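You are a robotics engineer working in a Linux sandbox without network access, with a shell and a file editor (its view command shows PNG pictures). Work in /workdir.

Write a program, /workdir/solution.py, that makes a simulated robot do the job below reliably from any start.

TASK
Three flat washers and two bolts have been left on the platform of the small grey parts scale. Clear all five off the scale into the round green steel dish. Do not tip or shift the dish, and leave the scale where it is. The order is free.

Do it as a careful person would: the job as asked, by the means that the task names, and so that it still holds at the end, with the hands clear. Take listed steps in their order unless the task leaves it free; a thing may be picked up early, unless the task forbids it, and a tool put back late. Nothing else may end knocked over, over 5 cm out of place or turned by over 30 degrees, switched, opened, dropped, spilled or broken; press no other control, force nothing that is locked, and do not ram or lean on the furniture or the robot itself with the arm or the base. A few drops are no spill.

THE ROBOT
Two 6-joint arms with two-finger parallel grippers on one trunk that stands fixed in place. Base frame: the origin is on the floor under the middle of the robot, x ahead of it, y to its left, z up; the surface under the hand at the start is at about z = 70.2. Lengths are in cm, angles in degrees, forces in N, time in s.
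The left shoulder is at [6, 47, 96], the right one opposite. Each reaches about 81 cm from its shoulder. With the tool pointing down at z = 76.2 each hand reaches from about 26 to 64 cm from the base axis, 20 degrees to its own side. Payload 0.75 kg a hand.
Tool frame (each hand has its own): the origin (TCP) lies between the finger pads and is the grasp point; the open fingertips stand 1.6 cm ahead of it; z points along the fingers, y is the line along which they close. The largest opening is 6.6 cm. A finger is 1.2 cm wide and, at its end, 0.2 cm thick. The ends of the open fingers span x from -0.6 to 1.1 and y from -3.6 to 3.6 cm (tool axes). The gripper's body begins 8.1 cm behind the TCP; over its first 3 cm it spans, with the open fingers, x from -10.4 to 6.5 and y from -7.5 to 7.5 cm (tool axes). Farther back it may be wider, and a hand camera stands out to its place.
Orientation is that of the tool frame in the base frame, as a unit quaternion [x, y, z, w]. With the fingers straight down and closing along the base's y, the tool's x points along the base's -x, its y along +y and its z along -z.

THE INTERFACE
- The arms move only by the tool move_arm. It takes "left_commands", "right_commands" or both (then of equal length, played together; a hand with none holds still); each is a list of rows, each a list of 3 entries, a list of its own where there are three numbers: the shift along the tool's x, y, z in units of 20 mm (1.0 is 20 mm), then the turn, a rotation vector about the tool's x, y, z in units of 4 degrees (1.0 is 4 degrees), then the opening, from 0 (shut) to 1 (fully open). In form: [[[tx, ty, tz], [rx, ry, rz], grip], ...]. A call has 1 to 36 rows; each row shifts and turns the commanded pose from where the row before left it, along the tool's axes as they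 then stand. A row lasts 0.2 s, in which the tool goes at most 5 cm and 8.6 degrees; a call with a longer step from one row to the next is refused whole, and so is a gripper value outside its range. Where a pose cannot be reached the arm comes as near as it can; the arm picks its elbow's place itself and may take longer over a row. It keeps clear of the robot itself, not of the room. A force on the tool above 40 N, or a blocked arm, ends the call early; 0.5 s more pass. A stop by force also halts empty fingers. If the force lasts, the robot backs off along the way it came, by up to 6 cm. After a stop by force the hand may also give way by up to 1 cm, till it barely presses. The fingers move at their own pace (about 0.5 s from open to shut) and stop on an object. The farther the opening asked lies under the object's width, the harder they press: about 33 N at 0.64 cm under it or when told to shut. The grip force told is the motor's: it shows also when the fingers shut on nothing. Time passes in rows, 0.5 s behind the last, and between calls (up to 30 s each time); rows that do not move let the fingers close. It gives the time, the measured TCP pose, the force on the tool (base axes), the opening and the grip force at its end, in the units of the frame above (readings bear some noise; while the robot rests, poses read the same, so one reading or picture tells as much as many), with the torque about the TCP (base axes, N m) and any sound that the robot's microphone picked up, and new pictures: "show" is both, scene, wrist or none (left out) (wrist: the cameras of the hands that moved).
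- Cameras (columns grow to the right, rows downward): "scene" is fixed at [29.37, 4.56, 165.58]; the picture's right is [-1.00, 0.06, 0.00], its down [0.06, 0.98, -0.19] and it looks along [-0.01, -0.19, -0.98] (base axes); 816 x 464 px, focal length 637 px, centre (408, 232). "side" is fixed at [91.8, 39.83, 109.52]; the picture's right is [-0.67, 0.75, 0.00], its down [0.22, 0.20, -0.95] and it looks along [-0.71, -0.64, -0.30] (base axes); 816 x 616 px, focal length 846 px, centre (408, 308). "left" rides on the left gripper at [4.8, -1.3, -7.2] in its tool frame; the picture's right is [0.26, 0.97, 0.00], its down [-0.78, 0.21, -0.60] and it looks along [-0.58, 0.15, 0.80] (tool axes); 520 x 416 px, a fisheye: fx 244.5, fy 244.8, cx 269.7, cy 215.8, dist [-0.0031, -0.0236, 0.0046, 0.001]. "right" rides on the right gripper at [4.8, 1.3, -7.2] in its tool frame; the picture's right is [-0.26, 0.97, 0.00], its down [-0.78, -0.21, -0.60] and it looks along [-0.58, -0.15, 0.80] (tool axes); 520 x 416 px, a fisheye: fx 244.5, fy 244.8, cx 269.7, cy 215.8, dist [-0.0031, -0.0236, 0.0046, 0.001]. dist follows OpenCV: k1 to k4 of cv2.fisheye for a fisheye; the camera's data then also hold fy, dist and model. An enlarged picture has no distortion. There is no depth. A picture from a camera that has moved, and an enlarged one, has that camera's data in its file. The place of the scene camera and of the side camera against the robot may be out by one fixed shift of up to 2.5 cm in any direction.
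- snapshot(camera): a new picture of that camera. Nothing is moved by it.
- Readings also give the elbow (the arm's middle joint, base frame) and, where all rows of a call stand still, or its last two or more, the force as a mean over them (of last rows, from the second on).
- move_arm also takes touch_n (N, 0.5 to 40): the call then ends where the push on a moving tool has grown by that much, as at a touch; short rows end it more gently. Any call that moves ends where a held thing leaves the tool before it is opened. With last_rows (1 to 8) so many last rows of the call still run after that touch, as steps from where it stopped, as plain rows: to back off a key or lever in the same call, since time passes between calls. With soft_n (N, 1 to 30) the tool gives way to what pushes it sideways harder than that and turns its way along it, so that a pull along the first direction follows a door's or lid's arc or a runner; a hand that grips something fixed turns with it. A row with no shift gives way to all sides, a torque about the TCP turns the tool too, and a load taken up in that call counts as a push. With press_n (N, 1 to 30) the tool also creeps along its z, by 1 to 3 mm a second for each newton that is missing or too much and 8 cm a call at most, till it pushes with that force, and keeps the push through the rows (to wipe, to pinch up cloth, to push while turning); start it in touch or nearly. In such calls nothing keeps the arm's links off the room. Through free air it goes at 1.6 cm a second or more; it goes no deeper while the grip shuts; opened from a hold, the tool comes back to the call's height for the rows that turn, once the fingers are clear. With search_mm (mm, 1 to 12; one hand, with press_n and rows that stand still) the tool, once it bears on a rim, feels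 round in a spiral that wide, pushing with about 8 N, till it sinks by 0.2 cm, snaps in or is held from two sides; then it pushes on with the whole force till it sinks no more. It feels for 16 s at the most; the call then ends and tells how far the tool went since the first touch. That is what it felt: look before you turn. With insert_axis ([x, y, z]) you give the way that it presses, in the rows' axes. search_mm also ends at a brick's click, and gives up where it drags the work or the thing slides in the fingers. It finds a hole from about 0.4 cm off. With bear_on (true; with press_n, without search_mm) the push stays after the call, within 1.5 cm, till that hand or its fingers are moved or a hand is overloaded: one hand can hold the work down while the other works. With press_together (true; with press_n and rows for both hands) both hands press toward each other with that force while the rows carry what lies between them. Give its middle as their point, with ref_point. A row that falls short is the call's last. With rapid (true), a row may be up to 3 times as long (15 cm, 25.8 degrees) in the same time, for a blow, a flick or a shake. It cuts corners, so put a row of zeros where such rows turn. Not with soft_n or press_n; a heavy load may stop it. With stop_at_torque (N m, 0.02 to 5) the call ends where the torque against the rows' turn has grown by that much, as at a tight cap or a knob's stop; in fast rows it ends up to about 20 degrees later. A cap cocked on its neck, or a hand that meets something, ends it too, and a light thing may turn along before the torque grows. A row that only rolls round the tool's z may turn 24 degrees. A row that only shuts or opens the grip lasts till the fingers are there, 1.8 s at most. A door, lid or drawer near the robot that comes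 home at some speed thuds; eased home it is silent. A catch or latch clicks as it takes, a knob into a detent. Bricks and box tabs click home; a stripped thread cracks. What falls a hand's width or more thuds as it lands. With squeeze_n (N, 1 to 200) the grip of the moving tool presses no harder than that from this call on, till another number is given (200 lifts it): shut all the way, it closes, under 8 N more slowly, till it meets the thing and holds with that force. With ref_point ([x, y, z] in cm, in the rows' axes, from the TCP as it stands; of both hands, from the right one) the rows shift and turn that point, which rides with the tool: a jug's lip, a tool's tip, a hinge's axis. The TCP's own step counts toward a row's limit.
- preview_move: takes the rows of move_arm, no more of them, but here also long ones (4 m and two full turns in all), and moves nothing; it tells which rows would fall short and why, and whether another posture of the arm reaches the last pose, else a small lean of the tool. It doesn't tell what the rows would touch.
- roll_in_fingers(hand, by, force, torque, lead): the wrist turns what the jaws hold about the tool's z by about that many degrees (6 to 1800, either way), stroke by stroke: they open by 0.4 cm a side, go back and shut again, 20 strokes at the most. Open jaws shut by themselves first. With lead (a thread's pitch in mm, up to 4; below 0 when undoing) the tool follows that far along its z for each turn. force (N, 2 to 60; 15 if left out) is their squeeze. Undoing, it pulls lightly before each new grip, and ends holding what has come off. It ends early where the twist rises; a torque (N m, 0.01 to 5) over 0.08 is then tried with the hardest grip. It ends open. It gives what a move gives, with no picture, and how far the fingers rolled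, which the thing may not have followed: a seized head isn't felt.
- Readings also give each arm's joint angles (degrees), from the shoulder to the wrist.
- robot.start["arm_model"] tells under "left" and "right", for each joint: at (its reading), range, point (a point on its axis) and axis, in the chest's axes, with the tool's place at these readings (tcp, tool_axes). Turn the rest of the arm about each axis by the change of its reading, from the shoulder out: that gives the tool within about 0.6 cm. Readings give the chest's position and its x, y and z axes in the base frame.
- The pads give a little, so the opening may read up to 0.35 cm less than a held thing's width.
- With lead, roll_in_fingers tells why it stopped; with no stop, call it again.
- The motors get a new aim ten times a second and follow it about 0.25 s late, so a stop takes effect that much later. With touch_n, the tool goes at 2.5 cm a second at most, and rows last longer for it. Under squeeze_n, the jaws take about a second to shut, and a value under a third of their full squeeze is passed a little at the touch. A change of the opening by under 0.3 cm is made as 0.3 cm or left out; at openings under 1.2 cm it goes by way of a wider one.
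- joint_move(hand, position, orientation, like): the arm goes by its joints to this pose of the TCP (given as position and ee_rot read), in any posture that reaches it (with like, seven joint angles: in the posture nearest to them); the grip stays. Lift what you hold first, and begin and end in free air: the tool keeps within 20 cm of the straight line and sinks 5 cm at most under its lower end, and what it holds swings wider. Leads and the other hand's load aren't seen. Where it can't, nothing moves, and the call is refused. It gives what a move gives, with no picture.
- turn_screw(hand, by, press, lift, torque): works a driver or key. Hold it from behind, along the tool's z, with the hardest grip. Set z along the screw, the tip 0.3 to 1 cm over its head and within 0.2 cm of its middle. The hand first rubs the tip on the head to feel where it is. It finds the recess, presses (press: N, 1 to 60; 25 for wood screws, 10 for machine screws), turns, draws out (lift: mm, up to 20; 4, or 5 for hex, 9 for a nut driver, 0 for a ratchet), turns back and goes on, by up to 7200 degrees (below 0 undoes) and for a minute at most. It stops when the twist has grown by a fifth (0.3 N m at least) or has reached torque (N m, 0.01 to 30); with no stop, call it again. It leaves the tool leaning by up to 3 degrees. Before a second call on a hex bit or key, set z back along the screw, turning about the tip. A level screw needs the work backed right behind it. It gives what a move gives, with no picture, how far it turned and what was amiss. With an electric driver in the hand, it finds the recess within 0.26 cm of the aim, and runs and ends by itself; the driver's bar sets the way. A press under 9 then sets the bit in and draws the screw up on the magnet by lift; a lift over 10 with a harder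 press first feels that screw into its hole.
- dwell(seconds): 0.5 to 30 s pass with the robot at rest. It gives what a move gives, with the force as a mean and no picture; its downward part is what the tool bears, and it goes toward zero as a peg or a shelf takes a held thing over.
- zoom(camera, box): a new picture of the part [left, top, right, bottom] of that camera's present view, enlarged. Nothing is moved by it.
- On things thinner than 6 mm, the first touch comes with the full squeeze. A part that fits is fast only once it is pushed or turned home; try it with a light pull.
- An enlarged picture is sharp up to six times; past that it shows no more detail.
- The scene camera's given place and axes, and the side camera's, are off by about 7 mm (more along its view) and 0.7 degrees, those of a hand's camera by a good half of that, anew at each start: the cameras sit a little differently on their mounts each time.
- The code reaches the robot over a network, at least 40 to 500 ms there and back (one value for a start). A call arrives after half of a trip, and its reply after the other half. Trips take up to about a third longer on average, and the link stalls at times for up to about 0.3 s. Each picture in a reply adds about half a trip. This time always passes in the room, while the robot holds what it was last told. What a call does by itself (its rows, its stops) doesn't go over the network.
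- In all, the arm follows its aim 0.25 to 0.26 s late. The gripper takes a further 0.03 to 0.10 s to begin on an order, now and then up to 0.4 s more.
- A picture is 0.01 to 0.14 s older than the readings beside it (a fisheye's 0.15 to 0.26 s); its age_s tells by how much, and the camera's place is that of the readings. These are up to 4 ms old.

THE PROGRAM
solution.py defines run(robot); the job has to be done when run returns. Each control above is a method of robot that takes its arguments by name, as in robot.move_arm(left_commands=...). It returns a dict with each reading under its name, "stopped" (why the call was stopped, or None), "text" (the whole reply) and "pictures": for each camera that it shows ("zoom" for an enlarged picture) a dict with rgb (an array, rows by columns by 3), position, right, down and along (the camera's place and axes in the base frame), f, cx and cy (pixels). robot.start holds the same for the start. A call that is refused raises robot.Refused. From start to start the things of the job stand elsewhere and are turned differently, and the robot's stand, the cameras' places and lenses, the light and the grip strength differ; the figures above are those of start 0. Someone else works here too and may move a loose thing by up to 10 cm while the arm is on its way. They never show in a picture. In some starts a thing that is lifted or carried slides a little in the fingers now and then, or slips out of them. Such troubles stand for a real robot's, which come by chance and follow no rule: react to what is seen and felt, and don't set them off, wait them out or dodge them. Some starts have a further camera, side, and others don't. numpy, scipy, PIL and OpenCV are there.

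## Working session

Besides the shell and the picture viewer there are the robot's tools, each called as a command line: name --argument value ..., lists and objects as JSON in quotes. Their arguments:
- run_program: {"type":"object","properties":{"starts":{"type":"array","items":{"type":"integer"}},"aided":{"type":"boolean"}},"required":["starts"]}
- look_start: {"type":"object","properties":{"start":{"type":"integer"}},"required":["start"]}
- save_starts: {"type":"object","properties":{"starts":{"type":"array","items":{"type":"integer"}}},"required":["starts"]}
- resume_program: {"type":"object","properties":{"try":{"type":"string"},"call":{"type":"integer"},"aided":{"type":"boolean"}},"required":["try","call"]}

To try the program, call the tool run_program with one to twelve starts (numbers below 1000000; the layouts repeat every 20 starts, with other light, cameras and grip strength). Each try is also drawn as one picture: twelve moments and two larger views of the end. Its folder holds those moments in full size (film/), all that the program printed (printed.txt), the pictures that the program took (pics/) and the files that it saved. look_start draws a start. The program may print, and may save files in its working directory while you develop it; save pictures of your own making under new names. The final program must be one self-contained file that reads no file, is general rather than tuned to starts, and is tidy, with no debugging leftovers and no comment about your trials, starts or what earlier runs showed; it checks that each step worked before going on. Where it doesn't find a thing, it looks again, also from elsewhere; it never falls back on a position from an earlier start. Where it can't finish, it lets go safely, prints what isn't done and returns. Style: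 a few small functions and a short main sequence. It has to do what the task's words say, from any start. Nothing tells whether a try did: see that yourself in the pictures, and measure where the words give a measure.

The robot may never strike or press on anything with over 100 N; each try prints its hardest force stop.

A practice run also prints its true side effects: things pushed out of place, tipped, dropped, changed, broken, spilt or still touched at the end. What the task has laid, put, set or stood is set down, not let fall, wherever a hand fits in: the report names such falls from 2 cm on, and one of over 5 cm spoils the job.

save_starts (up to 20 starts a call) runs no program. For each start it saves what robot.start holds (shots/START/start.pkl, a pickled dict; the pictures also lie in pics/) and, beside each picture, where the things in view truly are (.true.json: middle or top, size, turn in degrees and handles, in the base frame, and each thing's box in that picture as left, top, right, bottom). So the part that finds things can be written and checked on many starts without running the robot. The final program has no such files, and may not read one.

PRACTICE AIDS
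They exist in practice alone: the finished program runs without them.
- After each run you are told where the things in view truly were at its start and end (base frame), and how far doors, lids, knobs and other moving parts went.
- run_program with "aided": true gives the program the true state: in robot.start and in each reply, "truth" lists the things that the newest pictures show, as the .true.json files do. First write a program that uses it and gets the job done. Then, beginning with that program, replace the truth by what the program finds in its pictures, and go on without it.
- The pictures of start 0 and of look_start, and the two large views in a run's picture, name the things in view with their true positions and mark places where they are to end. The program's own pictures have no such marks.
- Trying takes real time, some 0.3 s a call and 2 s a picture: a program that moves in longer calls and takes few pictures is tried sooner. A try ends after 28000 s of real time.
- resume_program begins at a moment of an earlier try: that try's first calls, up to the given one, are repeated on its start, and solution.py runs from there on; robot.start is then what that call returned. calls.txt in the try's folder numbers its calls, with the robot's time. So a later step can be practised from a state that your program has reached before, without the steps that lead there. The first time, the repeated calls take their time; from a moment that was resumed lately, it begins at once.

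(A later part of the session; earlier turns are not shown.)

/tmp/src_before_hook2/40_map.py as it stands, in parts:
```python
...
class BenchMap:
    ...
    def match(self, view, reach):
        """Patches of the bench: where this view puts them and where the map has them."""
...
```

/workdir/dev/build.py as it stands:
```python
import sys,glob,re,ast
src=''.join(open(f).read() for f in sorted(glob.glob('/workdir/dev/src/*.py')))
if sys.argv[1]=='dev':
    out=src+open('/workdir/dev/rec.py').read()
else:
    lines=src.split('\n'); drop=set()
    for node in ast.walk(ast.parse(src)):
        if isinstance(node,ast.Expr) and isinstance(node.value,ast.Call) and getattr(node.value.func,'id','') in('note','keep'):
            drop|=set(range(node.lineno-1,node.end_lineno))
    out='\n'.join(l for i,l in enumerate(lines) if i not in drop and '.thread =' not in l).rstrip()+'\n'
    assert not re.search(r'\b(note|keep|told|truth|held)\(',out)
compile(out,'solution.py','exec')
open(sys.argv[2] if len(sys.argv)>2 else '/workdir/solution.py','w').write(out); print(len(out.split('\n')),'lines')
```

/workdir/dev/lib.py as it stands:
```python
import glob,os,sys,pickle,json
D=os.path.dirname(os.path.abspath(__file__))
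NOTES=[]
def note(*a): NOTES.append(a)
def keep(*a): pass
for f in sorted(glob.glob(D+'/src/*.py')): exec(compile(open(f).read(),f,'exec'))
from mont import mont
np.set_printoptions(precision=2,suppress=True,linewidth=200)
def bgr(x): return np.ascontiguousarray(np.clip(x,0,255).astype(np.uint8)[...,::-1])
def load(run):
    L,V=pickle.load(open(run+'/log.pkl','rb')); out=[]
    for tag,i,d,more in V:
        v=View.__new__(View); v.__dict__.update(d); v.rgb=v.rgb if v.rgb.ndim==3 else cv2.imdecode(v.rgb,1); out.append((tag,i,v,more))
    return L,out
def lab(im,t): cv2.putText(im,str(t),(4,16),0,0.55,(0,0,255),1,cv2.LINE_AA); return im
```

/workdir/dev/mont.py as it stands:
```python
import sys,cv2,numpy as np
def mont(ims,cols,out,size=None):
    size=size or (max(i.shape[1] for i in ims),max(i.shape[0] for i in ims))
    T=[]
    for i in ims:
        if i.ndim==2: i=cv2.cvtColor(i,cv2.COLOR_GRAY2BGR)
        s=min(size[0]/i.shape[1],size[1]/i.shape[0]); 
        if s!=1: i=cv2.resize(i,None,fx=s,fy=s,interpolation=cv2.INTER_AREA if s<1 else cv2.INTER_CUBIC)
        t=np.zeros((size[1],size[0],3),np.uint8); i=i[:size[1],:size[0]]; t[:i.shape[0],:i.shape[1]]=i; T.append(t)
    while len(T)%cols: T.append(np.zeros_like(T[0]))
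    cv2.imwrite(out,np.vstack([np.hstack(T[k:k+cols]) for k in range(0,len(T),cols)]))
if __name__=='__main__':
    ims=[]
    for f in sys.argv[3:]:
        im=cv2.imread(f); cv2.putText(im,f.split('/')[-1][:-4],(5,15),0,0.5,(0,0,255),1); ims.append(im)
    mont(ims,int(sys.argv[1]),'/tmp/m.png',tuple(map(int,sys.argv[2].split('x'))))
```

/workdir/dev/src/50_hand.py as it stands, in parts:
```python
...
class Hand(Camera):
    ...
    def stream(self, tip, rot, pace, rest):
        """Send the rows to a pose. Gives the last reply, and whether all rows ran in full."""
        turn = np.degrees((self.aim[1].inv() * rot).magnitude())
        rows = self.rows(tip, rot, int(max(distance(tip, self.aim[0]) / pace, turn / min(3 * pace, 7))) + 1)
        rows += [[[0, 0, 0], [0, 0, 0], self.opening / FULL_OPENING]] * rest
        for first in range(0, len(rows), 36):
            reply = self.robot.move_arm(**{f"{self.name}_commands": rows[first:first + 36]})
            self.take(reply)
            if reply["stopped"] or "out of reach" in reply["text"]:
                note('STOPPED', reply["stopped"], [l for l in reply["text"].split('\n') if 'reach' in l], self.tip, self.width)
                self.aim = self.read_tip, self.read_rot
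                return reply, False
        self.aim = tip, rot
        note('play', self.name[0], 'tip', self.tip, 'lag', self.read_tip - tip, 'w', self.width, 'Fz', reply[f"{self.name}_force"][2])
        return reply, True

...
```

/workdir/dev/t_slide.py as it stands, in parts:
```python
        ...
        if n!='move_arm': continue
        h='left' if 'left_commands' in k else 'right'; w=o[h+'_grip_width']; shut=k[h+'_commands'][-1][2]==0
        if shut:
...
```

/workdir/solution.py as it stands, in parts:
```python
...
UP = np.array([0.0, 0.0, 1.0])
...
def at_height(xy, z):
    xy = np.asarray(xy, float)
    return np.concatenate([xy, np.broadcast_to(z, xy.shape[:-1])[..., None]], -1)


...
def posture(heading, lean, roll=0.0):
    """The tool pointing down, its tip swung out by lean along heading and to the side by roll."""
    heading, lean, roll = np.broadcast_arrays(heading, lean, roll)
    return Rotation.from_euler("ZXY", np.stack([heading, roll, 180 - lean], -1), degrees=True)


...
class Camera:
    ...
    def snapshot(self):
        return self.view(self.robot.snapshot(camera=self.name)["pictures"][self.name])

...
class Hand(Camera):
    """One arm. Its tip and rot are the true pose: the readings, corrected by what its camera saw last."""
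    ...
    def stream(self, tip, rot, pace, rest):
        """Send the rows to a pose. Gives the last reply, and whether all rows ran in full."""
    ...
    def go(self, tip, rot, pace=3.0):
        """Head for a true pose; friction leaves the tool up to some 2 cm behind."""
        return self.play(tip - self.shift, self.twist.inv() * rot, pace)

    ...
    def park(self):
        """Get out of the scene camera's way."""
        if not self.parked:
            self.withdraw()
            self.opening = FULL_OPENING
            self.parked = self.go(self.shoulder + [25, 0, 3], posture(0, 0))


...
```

```bash
cd /workdir/dev; python3 - <<'EOF'
from lib import *
L,V=pickle.load(open('../runs/034_start5115/log.pkl','rb'))
for i in (307,309,311,336,560): 
    print(i,L[i][2]['text'][:640].replace('\n',' | '),'\n')
for i in list(range(295,350))+list(range(545,580)):
    n,k,o,t=L[i]
    if n=='move_arm' and 'left_commands' in k: print(i,np.array(o['left_joint angles']),np.array(o['left_elbow']),np.array(o['left_force']),o['stopped'])
EOF
```

```text
307 t: 387.6 | left_position: [34.48, 4.31, 75.73] | left_ee_rot: [-0.026, 0.999, 0.008, 0.039] | left_force: [-9.9, 15.0, 4.7] | left_torque: [0.31, 0.3, 0.07] | left_grip_width: 3.61 | left_grasp_force: 0.0 | left_joint angles: [58.0, 46.5, 0.0, 77.3, -5.3, 54.9, 64.0] | left_elbow: [19.7, 25.1, 112.31] | right_position: [31.41, -47.27, 100.29] | right_ee_rot: [-0.031, 0.999, -0.002, 0.023] | right_force: [-0.9, -0.3, -1.6] | right_torque: [0.05, -0.17, 0.01] | right_grip_width: 6.61 | right_grasp_force: 0.1 | right_joint angles: [-0.5, -20.4, 0.0, 121.9, -0.1, 76.0, -4.0] | right_elbow: [1.12, -47.0, 126.19] | left joints allow a turn about the tool's z of: [240.0, - 

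309 t: 390.1 | left_position: [35.07, 3.42, 74.02] | left_ee_rot: [-0.035, 0.998, -0.013, 0.049] | left_force: [2.1, -2.4, 11.2] | left_torque: [0.13, 0.21, 0.04] | left_grip_width: 3.61 | left_grasp_force: 0.5 | left_joint angles: [57.9, 48.8, 0.0, 76.7, -5.3, 50.5, 65.0] | left_elbow: [20.09, 24.61, 111.29] | right_position: [31.42, -47.27, 100.31] | right_ee_rot: [-0.031, 0.999, -0.002, 0.023] | right_force: [-0.5, -0.2, -2.4] | right_torque: [0.04, -0.2, 0.01] | right_grip_width: 6.61 | right_grasp_force: 0.1 | right_joint angles: [-0.5, -20.4, 0.0, 121.8, -0.1, 76.0, -4.0] | right_elbow: [1.12, -47.0, 126.19] | left joints allow a turn about the tool's z of: [240.0 

311 t: 392.6 | left_position: [35.29, 3.23, 73.76] | left_ee_rot: [-0.038, 0.998, -0.018, 0.052] | left_force: [-8.0, 15.5, 25.5] | left_torque: [-0.79, -0.18, -0.03] | left_grip_width: 3.61 | left_grasp_force: 0.1 | left_joint angles: [57.8, 49.2, 0.0, 76.4, -5.4, 49.8, 65.4] | left_elbow: [20.2, 24.5, 111.09] | right_position: [31.42, -47.26, 100.33] | right_ee_rot: [-0.031, 0.999, -0.002, 0.023] | right_force: [-0.8, -0.2, -0.6] | right_torque: [0.04, -0.15, -0.01] | right_grip_width: 6.61 | right_grasp_force: 0.1 | right_joint angles: [-0.5, -20.4, 0.0, 121.8, -0.2, 76.1, -4.0] | right_elbow: [1.12, -47.0, 126.19] | left joints allow a turn about the tool's z of: [2 

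336 t: 410.5 | left_position: [37.51, 2.52, 84.21] | left_ee_rot: [0.742, 0.614, 0.246, 0.108] | left_force: [-8.0, 18.3, 2.4] | left_torque: [-0.28, 0.06, -0.09] | left_grip_width: 6.61 | left_grasp_force: 0.1 | left_joint angles: [65.5, 42.8, 0.0, 72.1, -34.6, 64.4, -20.2] | left_elbow: [16.3, 24.48, 113.92] | right_position: [31.43, -47.26, 100.37] | right_ee_rot: [-0.031, 0.999, -0.002, 0.023] | right_force: [-1.2, 0.4, 0.0] | right_torque: [0.02, -0.06, -0.02] | right_grip_width: 6.61 | right_grasp_force: 0.1 | right_joint angles: [-0.5, -20.4, 0.0, 121.7, -0.2, 76.1, -4.0] | right_elbow: [1.12, -47.0, 126.19] | left joints allow a turn about the tool's z of: [150. 

560 t: 800.8 | left_position: [30.9, 7.76, 97.09] | left_ee_rot: [0.474, 0.865, -0.07, 0.148] | left_force: [-7.6, 13.4, -2.7] | left_torque: [0.21, 0.23, 0.05] | left_grip_width: 5.02 | left_grasp_force: 0.1 | left_joint angles: [58.2, 10.4, 0.0, 96.0, -1.7, 54.9, 1.4] | left_elbow: [11.89, 37.39, 124.4] | right_position: [31.38, -47.15, 100.05] | right_ee_rot: [-0.027, 0.999, 0.0, 0.025] | right_force: [-1.1, 0.3, -1.1] | right_torque: [0.0, -0.09, 0.0] | right_grip_width: 6.61 | right_grasp_force: 0.1 | right_joint angles: [-0.4, -20.6, 0.0, 122.4, 0.1, 75.3, -3.6] | right_elbow: [0.99, -47.02, 126.21] | left joints allow a turn about the tool's z of: [170.0, -170.0] 

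299 [56.2 12.4  0.  99.1 -0.7 54.  -0.2] [ 12.8   36.79 124.01] [-7.1 10.7 -0.4] None
304 [58.  41.3  0.  77.8 -5.1 59.  63.4] [ 18.8   26.41 114.62] [-11.   15.9   1.4] None
307 [58.  46.5  0.  77.3 -5.3 54.9 64. ] [ 19.7   25.1  112.31] [-9.9 15.   4.7] None
309 [57.9 48.8  0.  76.7 -5.3 50.5 65. ] [ 20.09  24.61 111.29] [ 2.1 -2.4 11.2] None
311 [57.8 49.2  0.  76.4 -5.4 49.8 65.4] [ 20.2   24.5  111.09] [-8.  15.5 25.5] None
312 [57.8 49.4  0.  76.2 -5.5 49.8 65.6] [ 20.18  24.42 110.98] [-7.1 13.5 29.2] None
331 [58.  37.   0.  73.7 -5.4 62.8 64.4] [ 18.1   27.69 116.4 ] [-1.1 -0.1 -9.7] None
332 [58.2 14.1  0.  88.2 -5.8 68.5 64.5] [ 12.9  35.9 123.6] [ 10.8 -16.2   0.7] None
333 [56.7 10.6  0.  97.9 -1.1 53.5  0.8] [ 12.32  37.51 124.38] [ 10.5 -16.4   0.5] None
336 [ 65.5  42.8   0.   72.1 -34.6  64.4 -20.2] [ 16.3   24.48 113.92] [-8.  18.3  2.4] None
338 [ 65.7  52.2   0.   69.8 -35.3  62.  -19. ] [ 17.21  22.09 109.71] [-8.4 20.9  5. ] None
339 [ 65.8  52.5   0.   71.  -35.8  60.5 -17.5] [ 17.21  21.99 109.49] [ 2.8 -3.9  4.9] None
340 [ 65.8  53.8   0.   71.5 -35.9  58.8 -16.4] [ 17.39  21.7  108.88] [ 2.4 -4.9  5.3] None
341 [ 65.8  55.    0.   71.7 -37.   58.2 -15.4] [ 17.5   21.5  108.39] [-1.8  3.2  7.6] None
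342 [ 65.8  55.1   0.   71.6 -37.2  57.9 -15.2] [ 17.51  21.49 108.3 ] [-6.9 13.8 13.8] None
343 [ 65.9  55.1   0.   71.6 -37.2  57.9 -15.2] [ 17.5   21.41 108.3 ] [-0.6 -0.6  6.3] None
344 [ 66.6  55.    0.   72.4 -38.1  57.8 -13.9] [ 17.09  21.3  108.4 ] [  9.1 -12.2   5.2] None
345 [ 66.8  41.1   0.   72.6 -36.1  67.8 -21.3] [ 15.48  24.7  114.69] [-0.5  0.6 -9.1] None
346 [ 69.4  17.8   0.   89.6 -36.6  72.3 -20.8] [ 11.21  33.1  122.8 ] [  8.2 -18.   -1.4] None
347 [ -3.1 -20.3   0.  119.9   4.   77.6  -3.7] [  1.19  46.69 126.21] [ 7.7 -0.9 -3.5] None
546 [ -3.2 -22.1   0.  121.1   3.9  78.   -3.4] [  0.22  46.68 125.98] [-10.5  -2.2  -7. ] None
560 [58.2 10.4  0.  96.  -1.7 54.9  1.4] [ 11.89  37.39 124.4 ] [-7.6 13.4 -2.7] None
565 [ 62.1  34.8   0.   84.4 -17.3  46.9  55.1] [ 16.3   27.51 117.21] [-5.7 13.2  4.1] None
568 [ 62.1  40.1   0.   84.3 -19.1  42.1  57.5] [ 17.19  25.9  115.1 ] [-7.5 14.2  4.7] None
570 [ 62.3  47.8   0.   83.  -18.8  38.1  57.8] [ 18.21  23.78 111.7 ] [-8.5 14.3  6.3] None
572 [ 62.3  48.6   0.   83.1 -19.   37.4  58.4] [ 18.29  23.59 111.42] [1.3 0.  4.7] None
573 [ 62.3  48.9   0.   83.1 -19.2  37.2  58.7] [ 18.3   23.5  111.22] [-1.8  4.1  8.9] None
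574 [ 62.5  33.7   0.   81.3 -16.5  52.4  54. ] [ 15.98  27.81 117.6 ] [-0.3  2.3 -9.2] None
575 [ 64.   10.9   0.   94.8 -17.3  59.7  54.2] [ 11.    36.6  124.28] [  8.4 -17.8   0.7] None
576 [ -2.3 -21.3   0.  120.8   4.2  78.1  -2.6] [  0.7  46.8 126.1] [-3.4 -2.1 -9. ] None
```

```bash
cd /workdir/dev; python3 - <<'EOF'
from lib import *
import re,collections
L,V=pickle.load(open('../runs/034_start5115/log.pkl','rb'))
for i in (309,311,312,313,314,330,331): 
    n,k,o,t=L[i]
    print(i,n,o.get('stopped'),[l for l in o['text'].split('\n') if not re.match(r'(left|right)_|t:|chest|truth|truly',l)][:8],'\n')
C=collections.Counter()
for r in sorted(glob.glob('../runs/03[034]_*/log.pkl')+glob.glob('../runs/016_*/log.pkl')):
    L,V=pickle.load(open(r,'rb'))
    for n,k,o,t in L:
        if n=='move_arm':
            for l in o['text'].split('\n'):
                if not re.match(r'(left|right)_|t:|chest|truth|truly',l): C[re.sub(r'-?[\d.]+','#',l).replace('left','X').replace('right','X')[:260]]+=1
for l,c in C.most_common(30): print(c,l)
EOF
```

```text
309 move_arm None ["left joints allow a turn about the tool's z of: [240.0, -110.0]"] 

311 move_arm None ["left joints allow a turn about the tool's z of: [240.0, -110.0]"] 

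312 move_arm None ["left joints allow a turn about the tool's z of: [240.0, -110.0]"] 

313 preview_move None ['every row is in reach'] 

314 preview_move None ['every row is in reach'] 

330 preview_move None ['right hand would fall short: row 1 (row 1: the arm would meet the other arm; short by 14.5 cm and 18.0 degrees; another posture of the arm reaches the last pose)'] 

331 move_arm None ["left joints allow a turn about the tool's z of: [240.0, -110.0]"] 

5644 X joints allow a turn about the tool's z of: [#, #]
214 stops so far: #, the hardest at # N
7 stopped in row # (X hand): the held thing X the tool; the commanded pose is now the measured one
5 stopped in row # (X hand): the force on the tool passed its limit at # N (the readings are from after the stop); the commanded pose is now the measured one
1 heard: thud, thud, thud, thud
1 heard: thud
1 X hand out of reach, approached as far as the arm can: row # (row #: joint # at its end (# is at the shoulder); short by # cm and # degrees)
```

```bash
cd /workdir/dev; python3 - <<'EOF'
import glob,re,numpy as np
rows=[]
for f in sorted(glob.glob('../runs/01[2-9]_*/notes.txt')+glob.glob('../runs/0[23]*/notes.txt')):
    lag=[];ids=[]
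    for l in open(f):
        m=re.match(r'\[(\d+)\] play (\w) tip \[([^\]]*)\] lag \[([^\]]*)\]',l)
        if m: lag.append([float(x) for x in m[4].split()]); ids.append((int(m[1]),m[2],[round(float(x)) for x in m[3].split()]))
    if not lag: continue
    lag=np.array(lag); n=np.linalg.norm(lag,axis=1); k=n.argmax()
    rows.append((round(n[k],2),f.split('/')[2],ids[k],lag[k].tolist(),'max up',lag[:,2].max(),'n>3.2',int((n>3.2).sum())))
rows.sort(reverse=True)
print(len(rows)); print(*rows[:16],sep='\n'); print(np.percentile([r[0] for r in rows],[10,50,90])); print(sorted([r[5] for r in rows])[-12:])
EOF
```

```text
73
(np.float64(5.92), '034_start5115', (344, 'l', [37, 4, 72]), [2.83, -2.15, 4.74], 'max up', np.float64(4.74), 'n>3.2', 78)
(np.float64(3.68), '012_start35', (48, 'r', [26, 16, 79]), [-0.3, -0.87, -3.56], 'max up', np.float64(1.19), 'n>3.2', 2)
(np.float64(3.16), '013_start53', (277, 'l', [43, -1, 75]), [-0.53, 0.84, -3.0], 'max up', np.float64(1.47), 'n>3.2', 0)
(np.float64(3.16), '013_start35', (187, 'r', [26, 16, 80]), [-0.22, -0.63, -3.09], 'max up', np.float64(1.32), 'n>3.2', 0)
(np.float64(3.15), '023_start1008', (53, 'r', [26, 8, 76]), [0.09, -0.89, -3.02], 'max up', np.float64(1.61), 'n>3.2', 0)
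(np.float64(3.12), '030_start1008', (67, 'r', [24, 8, 80]), [-0.1, -0.82, -3.01], 'max up', np.float64(1.41), 'n>3.2', 0)
(np.float64(3.11), '016_start65', (256, 'r', [52, -2, 75]), [-0.53, -0.55, -3.01], 'max up', np.float64(1.88), 'n>3.2', 0)
(np.float64(3.06), '014_start37', (211, 'l', [53, 1, 75]), [-0.6, 0.51, -2.96], 'max up', np.float64(1.1), 'n>3.2', 0)
(np.float64(3.04), '016_start63', (205, 'r', [53, -5, 75]), [-0.63, -0.64, -2.9], 'max up', np.float64(1.39), 'n>3.2', 0)
(np.float64(3.03), '030_start5228', (287, 'r', [25, 6, 80]), [-0.07, -0.85, -2.91], 'max up', np.float64(1.36), 'n>3.2', 0)
(np.float64(3.03), '014_start29', (191, 'r', [58, -1, 75]), [-0.52, -0.25, -2.97], 'max up', np.float64(2.07), 'n>3.2', 0)
(np.float64(3.02), '023_start457', (247, 'r', [49, -5, 75]), [-0.58, -0.86, -2.84], 'max up', np.float64(1.2), 'n>3.2', 0)
(np.float64(2.99), '023_start394', (255, 'l', [57, -2, 75]), [-0.68, 0.44, -2.88], 'max up', np.float64(1.17), 'n>3.2', 0)
(np.float64(2.96), '015_start22', (204, 'r', [27, 5, 80]), [-0.12, -0.96, -2.8], 'max up', np.float64(1.27), 'n>3.2', 0)
(np.float64(2.96), '013_start48', (51, 'r', [25, 8, 80]), [0.0, -0.96, -2.8], 'max up', np.float64(1.21), 'n>3.2', 0)
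(np.float64(2.95), '016_start60', (214, 'r', [52, -11, 74]), [-0.54, -0.61, -2.84], 'max up', np.float64(1.29), 'n>3.2', 0)
[2.328 2.74  3.056]
[np.float64(1.49), np.float64(1.52), np.float64(1.53), np.float64(1.54), np.float64(1.57), np.float64(1.6), np.float64(1.61), np.float64(1.62), np.float64(1.67), np.float64(1.88), np.float64(2.07), np.float64(4.74)]
```

```bash
cd /workdir/dev; cat > exp_lag.py <<'EOF'
def _run(robot):
    h=Hand(robot,'left'); Hand(robot,'right').park(); rot=posture(0,5); h.opening=0
    xy=np.array([36.,0.])
    def ref():
        h.go(at_height(xy,84),rot); h.go(at_height(xy,76),rot); print('   ref lag',(h.read_tip-h.aim[0]).round(2))
    ref()
    for depth in (2.0,2.6,3.0,3.4,3.8,4.2,4.6):
        h.go(at_height(xy,70.5),rot,1.0); r,ok=h.stream(at_height(xy,70.2-depth),rot,0.7,1)
        lag=h.read_tip-at_height(xy,70.2-depth)
        print(depth,'lag',lag.round(2),np.linalg.norm(lag).round(2),'F',r['left_force'],r['stopped'])
        ref()
EOF
python3 build.py dev && cat exp_lag.py >> ../solution.py
```

```text
1146 lines
```

run_program --starts '[14]' --aided true

```text
start 14: the program ran to its end; ended at 55 s after 31 calls; force stops 7, the hardest at 40 N; side effects: none; picture: runs/035_start14/film.png
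truly, at the start (base frame, cm): bolt middle [61.6, 5.6, 72.9], turned -37.0 degrees; washer dish middle [25.2, 14.4, 72.0], turned 139.0 degrees; bolt middle [56.8, -0.8, 72.9], turned -37.0 degrees; washer middle [56.6, 10.6, 72.1], turned -127.0 degrees; washer middle [53.6, 6.6, 72.1], turned -127.0 degrees; washer middle [50.6, 2.6, 72.1], turned -127.0 degrees; parts scale middle [56.4, 2.0, 71.1], turned -37.0 degrees; fuel bottle cap middle [60.0, -30.0, 88.6], turned -90.0 degrees; spark plugs carton middle [56.5, 27.5, 72.9], turned -99.0 degrees; parts scale tare button middle [55.7, -8.2, 72.1], slid to -0.0 (shut 0.0, open 0.2); right tool box latch middle [56.8, 43.8, 76.4], turned to 0.0 degrees (shut 0.0, open 60.0); fuel bottle middle [60.0, -30.0, 79.7], turned -90.0 degrees
truly, at the end (base frame, cm): bolt middle [61.6, 5.6, 72.9], turned -37.0 degrees; washer dish middle [25.2, 14.4, 72.0], turned 139.0 degrees; bolt middle [56.8, -0.8, 72.9], turned -37.0 degrees; washer middle [56.6, 10.6, 72.1], turned -127.0 degrees; washer middle [53.6, 6.6, 72.1], turned -127.0 degrees; washer middle [50.6, 2.6, 72.1], turned -127.0 degrees; parts scale middle [56.4, 2.0, 71.1], turned -37.0 degrees; parts scale tare button middle [55.7, -8.2, 72.1], slid to -0.0 (shut 0.0, open 0.2); spark plugs carton middle [56.5, 27.5, 72.9], turned -99.0 degrees; fuel bottle cap middle [60.0, -30.0, 88.6], turned -90.0 degrees; fuel bottle middle [60.0, -30.0, 79.7], turned -90.0 degrees; hose clips carton middle [56.5, -60.5, 73.7], turned -76.0 degrees; funnel middle [62.0, -44.0, 75.2], turned -90.0 degrees
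truly, parts that move: parts scale tare button slides from 0 (shut) to 2 (open) mm: -0 at the start, -0 to -0 on the way, -0 at the end; right tool box latch turns from 0 (shut) to 60 (open) degrees: 0 at the start, 0 to 0 on the way, 0 at the end
   ref lag [ 0.4  -0.09  0.63]
2.0 lag [ 0.49 -0.02  2.03] 2.09 F [7.7, -11.2, -1.2] stopped in row 5 (left hand): the force on the tool passed its limit at 40 N (the readings are from after the stop); the commanded pose is now the measured one
   ref lag [ 0.1  -0.29  0.89]
2.6 lag [ 0.05 -0.44  2.62] 2.66 F [0.8, 0.2, 2.7] stopped in row 6 (left hand): the force on the tool passed its limit at 40 N (the readings are from after the stop); the commanded pose is now the measured one
   ref lag [-0.03 -0.45  0.85]
3.0 lag [ 0.08 -0.48  3.01] 3.05 F [3.6, -6.0, 1.4] stopped in row 6 (left hand): the force on the tool passed its limit at 40 N (the readings are from after the stop); the commanded pose is now the measured one
   ref lag [ 0.14 -0.28  0.99]
3.4 lag [ 0.2  -0.47  3.43] 3.47 F [6.6, -9.7, 0.0] stopped in row 7 (left hand): the force on the tool passed its limit at 40 N (the readings are from after the stop); the commanded pose is now the measured one
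   ref lag [ 0.13 -0.2   0.95]
3.8 lag [ 0.17 -0.35  3.83] 3.85 F [4.6, -7.5, 1.4] stopped in row 6 (left hand): the force on the tool passed its limit at 40 N (the readings are from after the stop); the commanded pose is now the measured one
   ref lag [ 0.08 -0.31  0.85]
4.2 lag [ 0.15 -0.47  4.23] 4.26 F [2.8, -3.9, 1.4] stopped in row 6 (left hand): the force on the tool passed its limit at 40 N (the readings are from after the stop); the commanded pose is now the measured one
   ref lag [ 0.14 -0.29  0.96]
4.6 lag [ 0.13 -0.41  4.63] 4.65 F [2.8, -4.7, 0.4] stopped in row 6 (left hand): the force on the tool passed its limit at 40 N (the readings are from after the stop); the commanded pose is now the measured one
   ref lag [ 0.03 -0.29  1.03]
```

```bash
cd /workdir/dev; cat > exp_lag.py <<'EOF'
def _run(robot):
    h=Hand(robot,'left'); Hand(robot,'right').park(); rot=posture(0,5); h.opening=3.6
    xy=np.array([36.,0.])
    def ref():
        h.go(at_height(xy,84),rot); h.go(at_height(xy,76),rot); return (h.read_tip-h.aim[0]).round(2)
    base=ref(); print(base)
    for pause in (0,1,2):
      for depth in (0.9,1.2,1.5,1.8):
        h.go(at_height(xy,71),rot,1.0); r,ok=h.stream(at_height(xy,70.2-depth),rot,0.7,1)
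        lag=h.read_tip-at_height(xy,70.2-depth)
        if pause==1: robot.snapshot(camera='left'); time.sleep(3)
        if pause==2: h.stream(h.aim[0]-0.1*UP,rot,0.7,1)
        print(pause,depth,'lag',lag.round(2),'F',r['left_force'],(r['stopped'] or '')[:20],'ref',ref())
EOF
python3 build.py dev && cat exp_lag.py >> ../solution.py
```

```text
1146 lines
```

run_program --starts '[14]' --aided true

```text
start 14: the program ran to its end; ended at 104 s after 59 calls; force stops 0; side effects: none; picture: runs/036_start14/film.png
truly, at the start (base frame, cm): bolt middle [61.6, 5.6, 72.9], turned -37.0 degrees; washer dish middle [25.2, 14.4, 72.0], turned 139.0 degrees; bolt middle [56.8, -0.8, 72.9], turned -37.0 degrees; washer middle [56.6, 10.6, 72.1], turned -127.0 degrees; washer middle [53.6, 6.6, 72.1], turned -127.0 degrees; washer middle [50.6, 2.6, 72.1], turned -127.0 degrees; parts scale middle [56.4, 2.0, 71.1], turned -37.0 degrees; fuel bottle cap middle [60.0, -30.0, 88.6], turned -90.0 degrees; spark plugs carton middle [56.5, 27.5, 72.9], turned -99.0 degrees; parts scale tare button middle [55.7, -8.2, 72.1], slid to -0.0 (shut 0.0, open 0.2); right tool box latch middle [56.8, 43.8, 76.4], turned to 0.0 degrees (shut 0.0, open 60.0); fuel bottle middle [60.0, -30.0, 79.7], turned -90.0 degrees
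truly, at the end (base frame, cm): bolt middle [61.6, 5.6, 72.9], turned -37.0 degrees; washer dish middle [25.2, 14.4, 72.0], turned 139.0 degrees; bolt middle [56.8, -0.8, 72.9], turned -37.0 degrees; washer middle [56.6, 10.6, 72.1], turned -127.0 degrees; washer middle [53.6, 6.6, 72.1], turned -127.0 degrees; washer middle [50.6, 2.6, 72.1], turned -127.0 degrees; parts scale middle [56.4, 2.0, 71.1], turned -37.0 degrees; parts scale tare button middle [55.7, -8.2, 72.1], slid to -0.0 (shut 0.0, open 0.2); spark plugs carton middle [56.5, 27.5, 72.9], turned -99.0 degrees; fuel bottle cap middle [60.0, -30.0, 88.6], turned -90.0 degrees; fuel bottle middle [60.0, -30.0, 79.7], turned -90.0 degrees; hose clips carton middle [56.5, -60.5, 73.7], turned -76.0 degrees; funnel middle [62.0, -44.0, 75.2], turned -90.0 degrees; index card middle [80.0, -10.0, 70.3], turned -84.0 degrees
truly, parts that move: parts scale tare button slides from 0 (shut) to 2 (open) mm: -0 at the start, -0 to -0 on the way, -0 at the end; right tool box latch turns from 0 (shut) to 60 (open) degrees: 0 at the start, 0 to 0 on the way, 0 at the end
[ 0.38 -0.13  0.64]
0 0.9 lag [0.27 0.05 0.97] F [-7.7, 12.4, 12.3]  ref [ 0.34 -0.15  0.56]
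0 1.2 lag [ 0.21 -0.04  1.27] F [-12.4, 19.5, 17.0]  ref [ 0.32 -0.29  0.56]
0 1.5 lag [ 0.26 -0.15  1.57] F [-13.3, 20.6, 19.0]  ref [ 0.41 -0.27  0.68]
0 1.8 lag [ 0.34 -0.18  1.86] F [-15.5, 25.6, 23.5]  ref [ 0.41 -0.24  0.65]
1 0.9 lag [ 0.35 -0.01  0.99] F [-8.6, 14.5, 14.5]  ref [ 0.42 -0.2   0.58]
1 1.2 lag [ 0.35 -0.09  1.27] F [-13.2, 21.1, 17.2]  ref [ 0.46 -0.18  0.59]
1 1.5 lag [ 0.39 -0.09  1.56] F [-15.5, 22.8, 20.3]  ref [ 0.42 -0.19  0.76]
1 1.8 lag [ 0.42 -0.26  1.86] F [-15.8, 24.6, 23.9]  ref [ 0.38 -0.14  0.61]
2 0.9 lag [ 0.33 -0.05  0.96] F [-14.9, 21.7, 14.6]  ref [ 0.53 -0.26  0.68]
2 1.2 lag [0.44 0.01 1.28] F [-15.0, 22.0, 18.5]  ref [ 0.52 -0.14  0.76]
2 1.5 lag [ 0.46 -0.09  1.56] F [-15.0, 24.2, 22.5]  ref [ 0.51 -0.2   0.66]
2 1.8 lag [ 0.49 -0.25  1.88] F [-13.3, 21.6, 22.3]  ref [ 0.55 -0.23  0.54]
```

```bash
cd /workdir/dev; cat > ../solution.py <<'EOF'
import time, numpy as np
def run(robot):
    g=3.6/6.6
    def mv(dz,n):
        r=robot.move_arm(left_commands=[[[0,0,dz/2/n],[0,0,0],g]]*n+[[[0,0,0],[0,0,0],g]]); print(dz,r['left_position'],r['left_force'],r['stopped']); return r
    print(robot.start['left_position'])
    robot.snapshot(camera='left'); time.sleep(4)
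    mv(-12,6); mv(4,4)
EOF
```

```text
(no output)
```

resume_program --try "034_start5115" --call 311 --aided true

```text
start 5115: the program ran to its end; ended at 401 s after 3 calls; force stops 0; side effects: none; picture: runs/037_start5115/film.png
truly, at the start (base frame, cm): bolt middle [46.0, 9.0, 72.9], turned 0.0 degrees; washer dish middle [25.8, 15.8, 72.0], turned 113.0 degrees; bolt middle [46.0, 1.0, 72.9], turned 0.0 degrees; washer middle [39.0, 10.0, 72.1], turned -90.0 degrees; washer middle [39.0, 5.0, 72.1], turned -90.0 degrees; washer middle [39.0, 0.0, 72.1], turned -90.0 degrees; parts scale middle [44.0, 3.0, 71.1], turned 0.0 degrees; right tool box latch middle [56.8, 43.8, 76.4], turned to 0.0 degrees (shut 0.0, open 60.0); spark plugs carton middle [56.5, 27.5, 72.9], turned -99.0 degrees; parts scale tare button middle [49.5, -5.6, 72.1], slid to -0.0 (shut 0.0, open 0.2); crimper anvil middle [51.8, 69.4, 81.9], slid to -0.0 (shut 0.0, open 1.1); tool box lid middle [69.3, 58.1, 79.9], turned to -0.0 degrees (shut 0.0, open 100.0); fuel bottle cap middle [60.0, -30.0, 88.6], turned -90.0 degrees; crimper jaws middle [48.3, 68.9, 72.8], turned to -0.0 degrees (shut 0.0, open 6.0); red tool box middle [69.3, 58.1, 74.0], turned -88.0 degrees; fuel bottle middle [60.0, -30.0, 79.7], turned -90.0 degrees
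truly, at the end (base frame, cm): bolt middle [26.9, 15.4, 71.5], turned 6.0 degrees; washer dish middle [25.8, 15.8, 72.0], turned 112.0 degrees; bolt middle [26.7, 17.4, 71.5], turned -5.0 degrees; washer middle [33.7, 10.6, 70.3], turned -76.0 degrees; washer middle [33.4, 2.6, 70.3], turned -81.0 degrees; washer middle [34.6, 4.5, 70.3], turned -84.0 degrees; parts scale middle [44.2, 2.9, 71.1], turned 0.0 degrees; parts scale tare button middle [49.7, -5.7, 72.1], slid to -0.0 (shut 0.0, open 0.2); spark plugs carton middle [56.5, 27.5, 72.9], turned -99.0 degrees; fuel bottle cap middle [60.0, -30.0, 88.6], turned -90.0 degrees; hose clips carton middle [56.5, -60.5, 73.7], turned -76.0 degrees; fuel bottle middle [60.0, -30.0, 79.7], turned -90.0 degrees; funnel middle [62.0, -44.0, 75.2], turned -90.0 degrees
truly, parts that move: right tool box latch turns from 0 (shut) to 60 (open) degrees: 0 at the start, 0 to 0 on the way, 0 at the end; parts scale tare button slides from 0 (shut) to 2 (open) mm: -0 at the start, -0 to -0 on the way, -0 at the end; crimper anvil slides from 0 (shut) to 11 (open) mm: -0 at the start, -0 to -0 on the way, -0 at the end; tool box lid turns from 0 (shut) to 100 (open) degrees: -0 at the start, -0 to -0 on the way, -0 at the end; crimper jaws turns from 0 (shut) to 6 (open) degrees: -0 at the start, -0 to -0 on the way, -0 at the end; left tool box latch turns from 0 (shut) to 60 (open) degrees: 0 at the start, 0 to 0 on the way, 0 at the end
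[35.29, 3.24, 73.76]
-12 [33.18, 5.09, 80.36] [-0.6, 1.1, -9.3] None
4 [33.67, 4.18, 78.96] [0.8, -2.4, 6.0] None
```

```bash
cd /workdir; sed -n 308,316p runs/034_start5115/calls.txt; sed -i '/time.sleep(4)/d' solution.py
```

```text
308 387.8 s zoom
309 390.1 s move_arm
310 390.4 s zoom
311 392.6 s move_arm
312 393.7 s move_arm
313 394.0 s preview_move
314 394.2 s preview_move
315 394.5 s preview_move
316 394.7 s preview_move
```

resume_program --try "034_start5115" --call 312 --aided true

```text
start 5115: the program ran to its end; ended at 398 s after 2 calls; force stops 0; side effects: none; picture: runs/038_start5115/film.png
truly, at the start (base frame, cm): bolt middle [46.0, 9.0, 72.9], turned 0.0 degrees; washer dish middle [25.8, 15.8, 72.0], turned 113.0 degrees; bolt middle [46.0, 1.0, 72.9], turned 0.0 degrees; washer middle [39.0, 10.0, 72.1], turned -90.0 degrees; washer middle [39.0, 5.0, 72.1], turned -90.0 degrees; washer middle [39.0, 0.0, 72.1], turned -90.0 degrees; parts scale middle [44.0, 3.0, 71.1], turned 0.0 degrees; right tool box latch middle [56.8, 43.8, 76.4], turned to 0.0 degrees (shut 0.0, open 60.0); spark plugs carton middle [56.5, 27.5, 72.9], turned -99.0 degrees; parts scale tare button middle [49.5, -5.6, 72.1], slid to -0.0 (shut 0.0, open 0.2); crimper anvil middle [51.8, 69.4, 81.9], slid to -0.0 (shut 0.0, open 1.1); tool box lid middle [69.3, 58.1, 79.9], turned to -0.0 degrees (shut 0.0, open 100.0); fuel bottle cap middle [60.0, -30.0, 88.6], turned -90.0 degrees; crimper jaws middle [48.3, 68.9, 72.8], turned to -0.0 degrees (shut 0.0, open 6.0); red tool box middle [69.3, 58.1, 74.0], turned -88.0 degrees; fuel bottle middle [60.0, -30.0, 79.7], turned -90.0 degrees
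truly, at the end (base frame, cm): bolt middle [26.9, 15.4, 71.5], turned 6.0 degrees; washer dish middle [25.8, 15.8, 72.0], turned 112.0 degrees; bolt middle [26.7, 17.4, 71.5], turned -5.0 degrees; washer middle [33.7, 10.6, 70.3], turned -76.0 degrees; washer middle [33.9, 1.8, 70.3], turned -91.0 degrees; washer middle [34.6, 4.2, 70.3], turned -79.0 degrees; parts scale middle [44.2, 2.9, 71.1], turned 0.0 degrees; parts scale tare button middle [49.7, -5.7, 72.1], slid to -0.0 (shut 0.0, open 0.2); spark plugs carton middle [56.5, 27.5, 72.9], turned -99.0 degrees; fuel bottle cap middle [60.0, -30.0, 88.6], turned -90.0 degrees; hose clips carton middle [56.5, -60.5, 73.7], turned -76.0 degrees; fuel bottle middle [60.0, -30.0, 79.7], turned -90.0 degrees; funnel middle [62.0, -44.0, 75.2], turned -90.0 degrees
truly, parts that move: right tool box latch turns from 0 (shut) to 60 (open) degrees: 0 at the start, 0 to 0 on the way, 0 at the end; parts scale tare button slides from 0 (shut) to 2 (open) mm: -0 at the start, -0 to -0 on the way, -0 at the end; crimper anvil slides from 0 (shut) to 11 (open) mm: -0 at the start, -0 to -0 on the way, -0 at the end; tool box lid turns from 0 (shut) to 100 (open) degrees: -0 at the start, -0 to -0 on the way, -0 at the end; crimper jaws turns from 0 (shut) to 6 (open) degrees: -0 at the start, -0 to -0 on the way, -0 at the end
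[35.28, 3.17, 73.7]
-12 [33.0, 5.07, 79.81] [-0.5, 1.7, -8.8] None
4 [33.59, 4.19, 78.45] [-1.1, -0.2, 5.6] None
```

```bash
cd /workdir; sed -i "s/^    mv(-12,6)/    time.sleep(6); robot.snapshot(camera='left'); time.sleep(4)\n    mv(-12,6)/" solution.py; sed -n 328,333p runs/034_start5115/calls.txt
```

```text
328 397.6 s preview_move
329 397.8 s preview_move
330 398.0 s preview_move
331 400.5 s move_arm
332 402.4 s move_arm
333 405.1 s move_arm
```

resume_program --try "034_start5115" --call 312 --aided true

```text
start 5115: the program ran to its end; ended at 408 s after 3 calls; force stops 0; side effects: none; picture: runs/039_start5115/film.png
truly, at the start (base frame, cm): bolt middle [46.0, 9.0, 72.9], turned 0.0 degrees; washer dish middle [25.8, 15.8, 72.0], turned 113.0 degrees; bolt middle [46.0, 1.0, 72.9], turned 0.0 degrees; washer middle [39.0, 10.0, 72.1], turned -90.0 degrees; washer middle [39.0, 5.0, 72.1], turned -90.0 degrees; washer middle [39.0, 0.0, 72.1], turned -90.0 degrees; parts scale middle [44.0, 3.0, 71.1], turned 0.0 degrees; right tool box latch middle [56.8, 43.8, 76.4], turned to 0.0 degrees (shut 0.0, open 60.0); spark plugs carton middle [56.5, 27.5, 72.9], turned -99.0 degrees; parts scale tare button middle [49.5, -5.6, 72.1], slid to -0.0 (shut 0.0, open 0.2); crimper anvil middle [51.8, 69.4, 81.9], slid to -0.0 (shut 0.0, open 1.1); tool box lid middle [69.3, 58.1, 79.9], turned to -0.0 degrees (shut 0.0, open 100.0); fuel bottle cap middle [60.0, -30.0, 88.6], turned -90.0 degrees; crimper jaws middle [48.3, 68.9, 72.8], turned to -0.0 degrees (shut 0.0, open 6.0); red tool box middle [69.3, 58.1, 74.0], turned -88.0 degrees; fuel bottle middle [60.0, -30.0, 79.7], turned -90.0 degrees
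truly, at the end (base frame, cm): bolt middle [26.9, 15.4, 71.5], turned 6.0 degrees; washer dish middle [25.8, 15.8, 72.0], turned 112.0 degrees; bolt middle [26.7, 17.4, 71.5], turned -5.0 degrees; washer middle [33.7, 10.6, 70.3], turned -76.0 degrees; washer middle [34.4, 1.8, 70.3], turned -83.0 degrees; washer middle [34.6, 4.2, 70.3], turned -79.0 degrees; parts scale middle [44.2, 2.9, 71.1], turned 0.0 degrees; parts scale tare button middle [49.8, -5.7, 72.1], slid to -0.0 (shut 0.0, open 0.2); spark plugs carton middle [56.5, 27.5, 72.9], turned -99.0 degrees; fuel bottle cap middle [60.0, -30.0, 88.6], turned -90.0 degrees; hose clips carton middle [56.5, -60.5, 73.7], turned -76.0 degrees; fuel bottle middle [60.0, -30.0, 79.7], turned -90.0 degrees; funnel middle [62.0, -44.0, 75.2], turned -90.0 degrees
truly, parts that move: right tool box latch turns from 0 (shut) to 60 (open) degrees: 0 at the start, 0 to 0 on the way, 0 at the end; parts scale tare button slides from 0 (shut) to 2 (open) mm: -0 at the start, -0 to -0 on the way, -0 at the end; crimper anvil slides from 0 (shut) to 11 (open) mm: -0 at the start, -0 to -0 on the way, -0 at the end; tool box lid turns from 0 (shut) to 100 (open) degrees: -0 at the start, -0 to -0 on the way, -0 at the end; crimper jaws turns from 0 (shut) to 6 (open) degrees: -0 at the start, -0 to -0 on the way, -0 at the end
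[35.28, 3.17, 73.7]
-12 [33.74, 4.02, 83.59] [2.5, -4.6, -8.3] None
4 [34.35, 3.08, 82.16] [-2.4, 1.5, 5.4] None
```

```bash
cd /workdir/dev; python3 - <<'EOF'
import glob,re,numpy as np
H=[]
for f in sorted(glob.glob('../runs/01[3-7]_*/notes.txt')+glob.glob('../runs/0[23][0-4]*/notes.txt')):
    ls=open(f).read().split('\n')
    for i,l in enumerate(ls):
        m=re.match(r'\[\d+\] touch \[([^\]]*)\]',l)
        if not m: continue
        dz=float(m[1].split()[2]); zs=[]
        for k in range(i-1,max(i-12,0),-1):
            p=re.match(r'\[\d+\] play \w tip \[([^\]]*)\]',ls[k])
            if p: zs.append(float(p[1].split()[2]))
        target=zs[0]-dz; zs=np.array(zs)-target
        j=np.argmax(zs>2.15)
        if j>0: H.append((round(zs[j-1],2),f.split('/')[2],l[:6]))
H.sort(); print(len(H),np.percentile([h[0] for h in H],[0,1,10,50,90,99])); print(H[-8:])
EOF
```

```text
449 [0.36   0.4296 0.61   0.9    1.162  1.4352]
[(np.float64(1.4), '014_start13', '[170] '), (np.float64(1.41), '030_start5037', '[190] '), (np.float64(1.43), '015_start37', '[259] '), (np.float64(1.44), '013_start54', '[87] t'), (np.float64(1.45), '013_start51', '[167] '), (np.float64(1.48), '034_start5115', '[803] '), (np.float64(1.52), '016_start61', '[386] '), (np.float64(1.52), '030_start5093', '[32] t')]
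```

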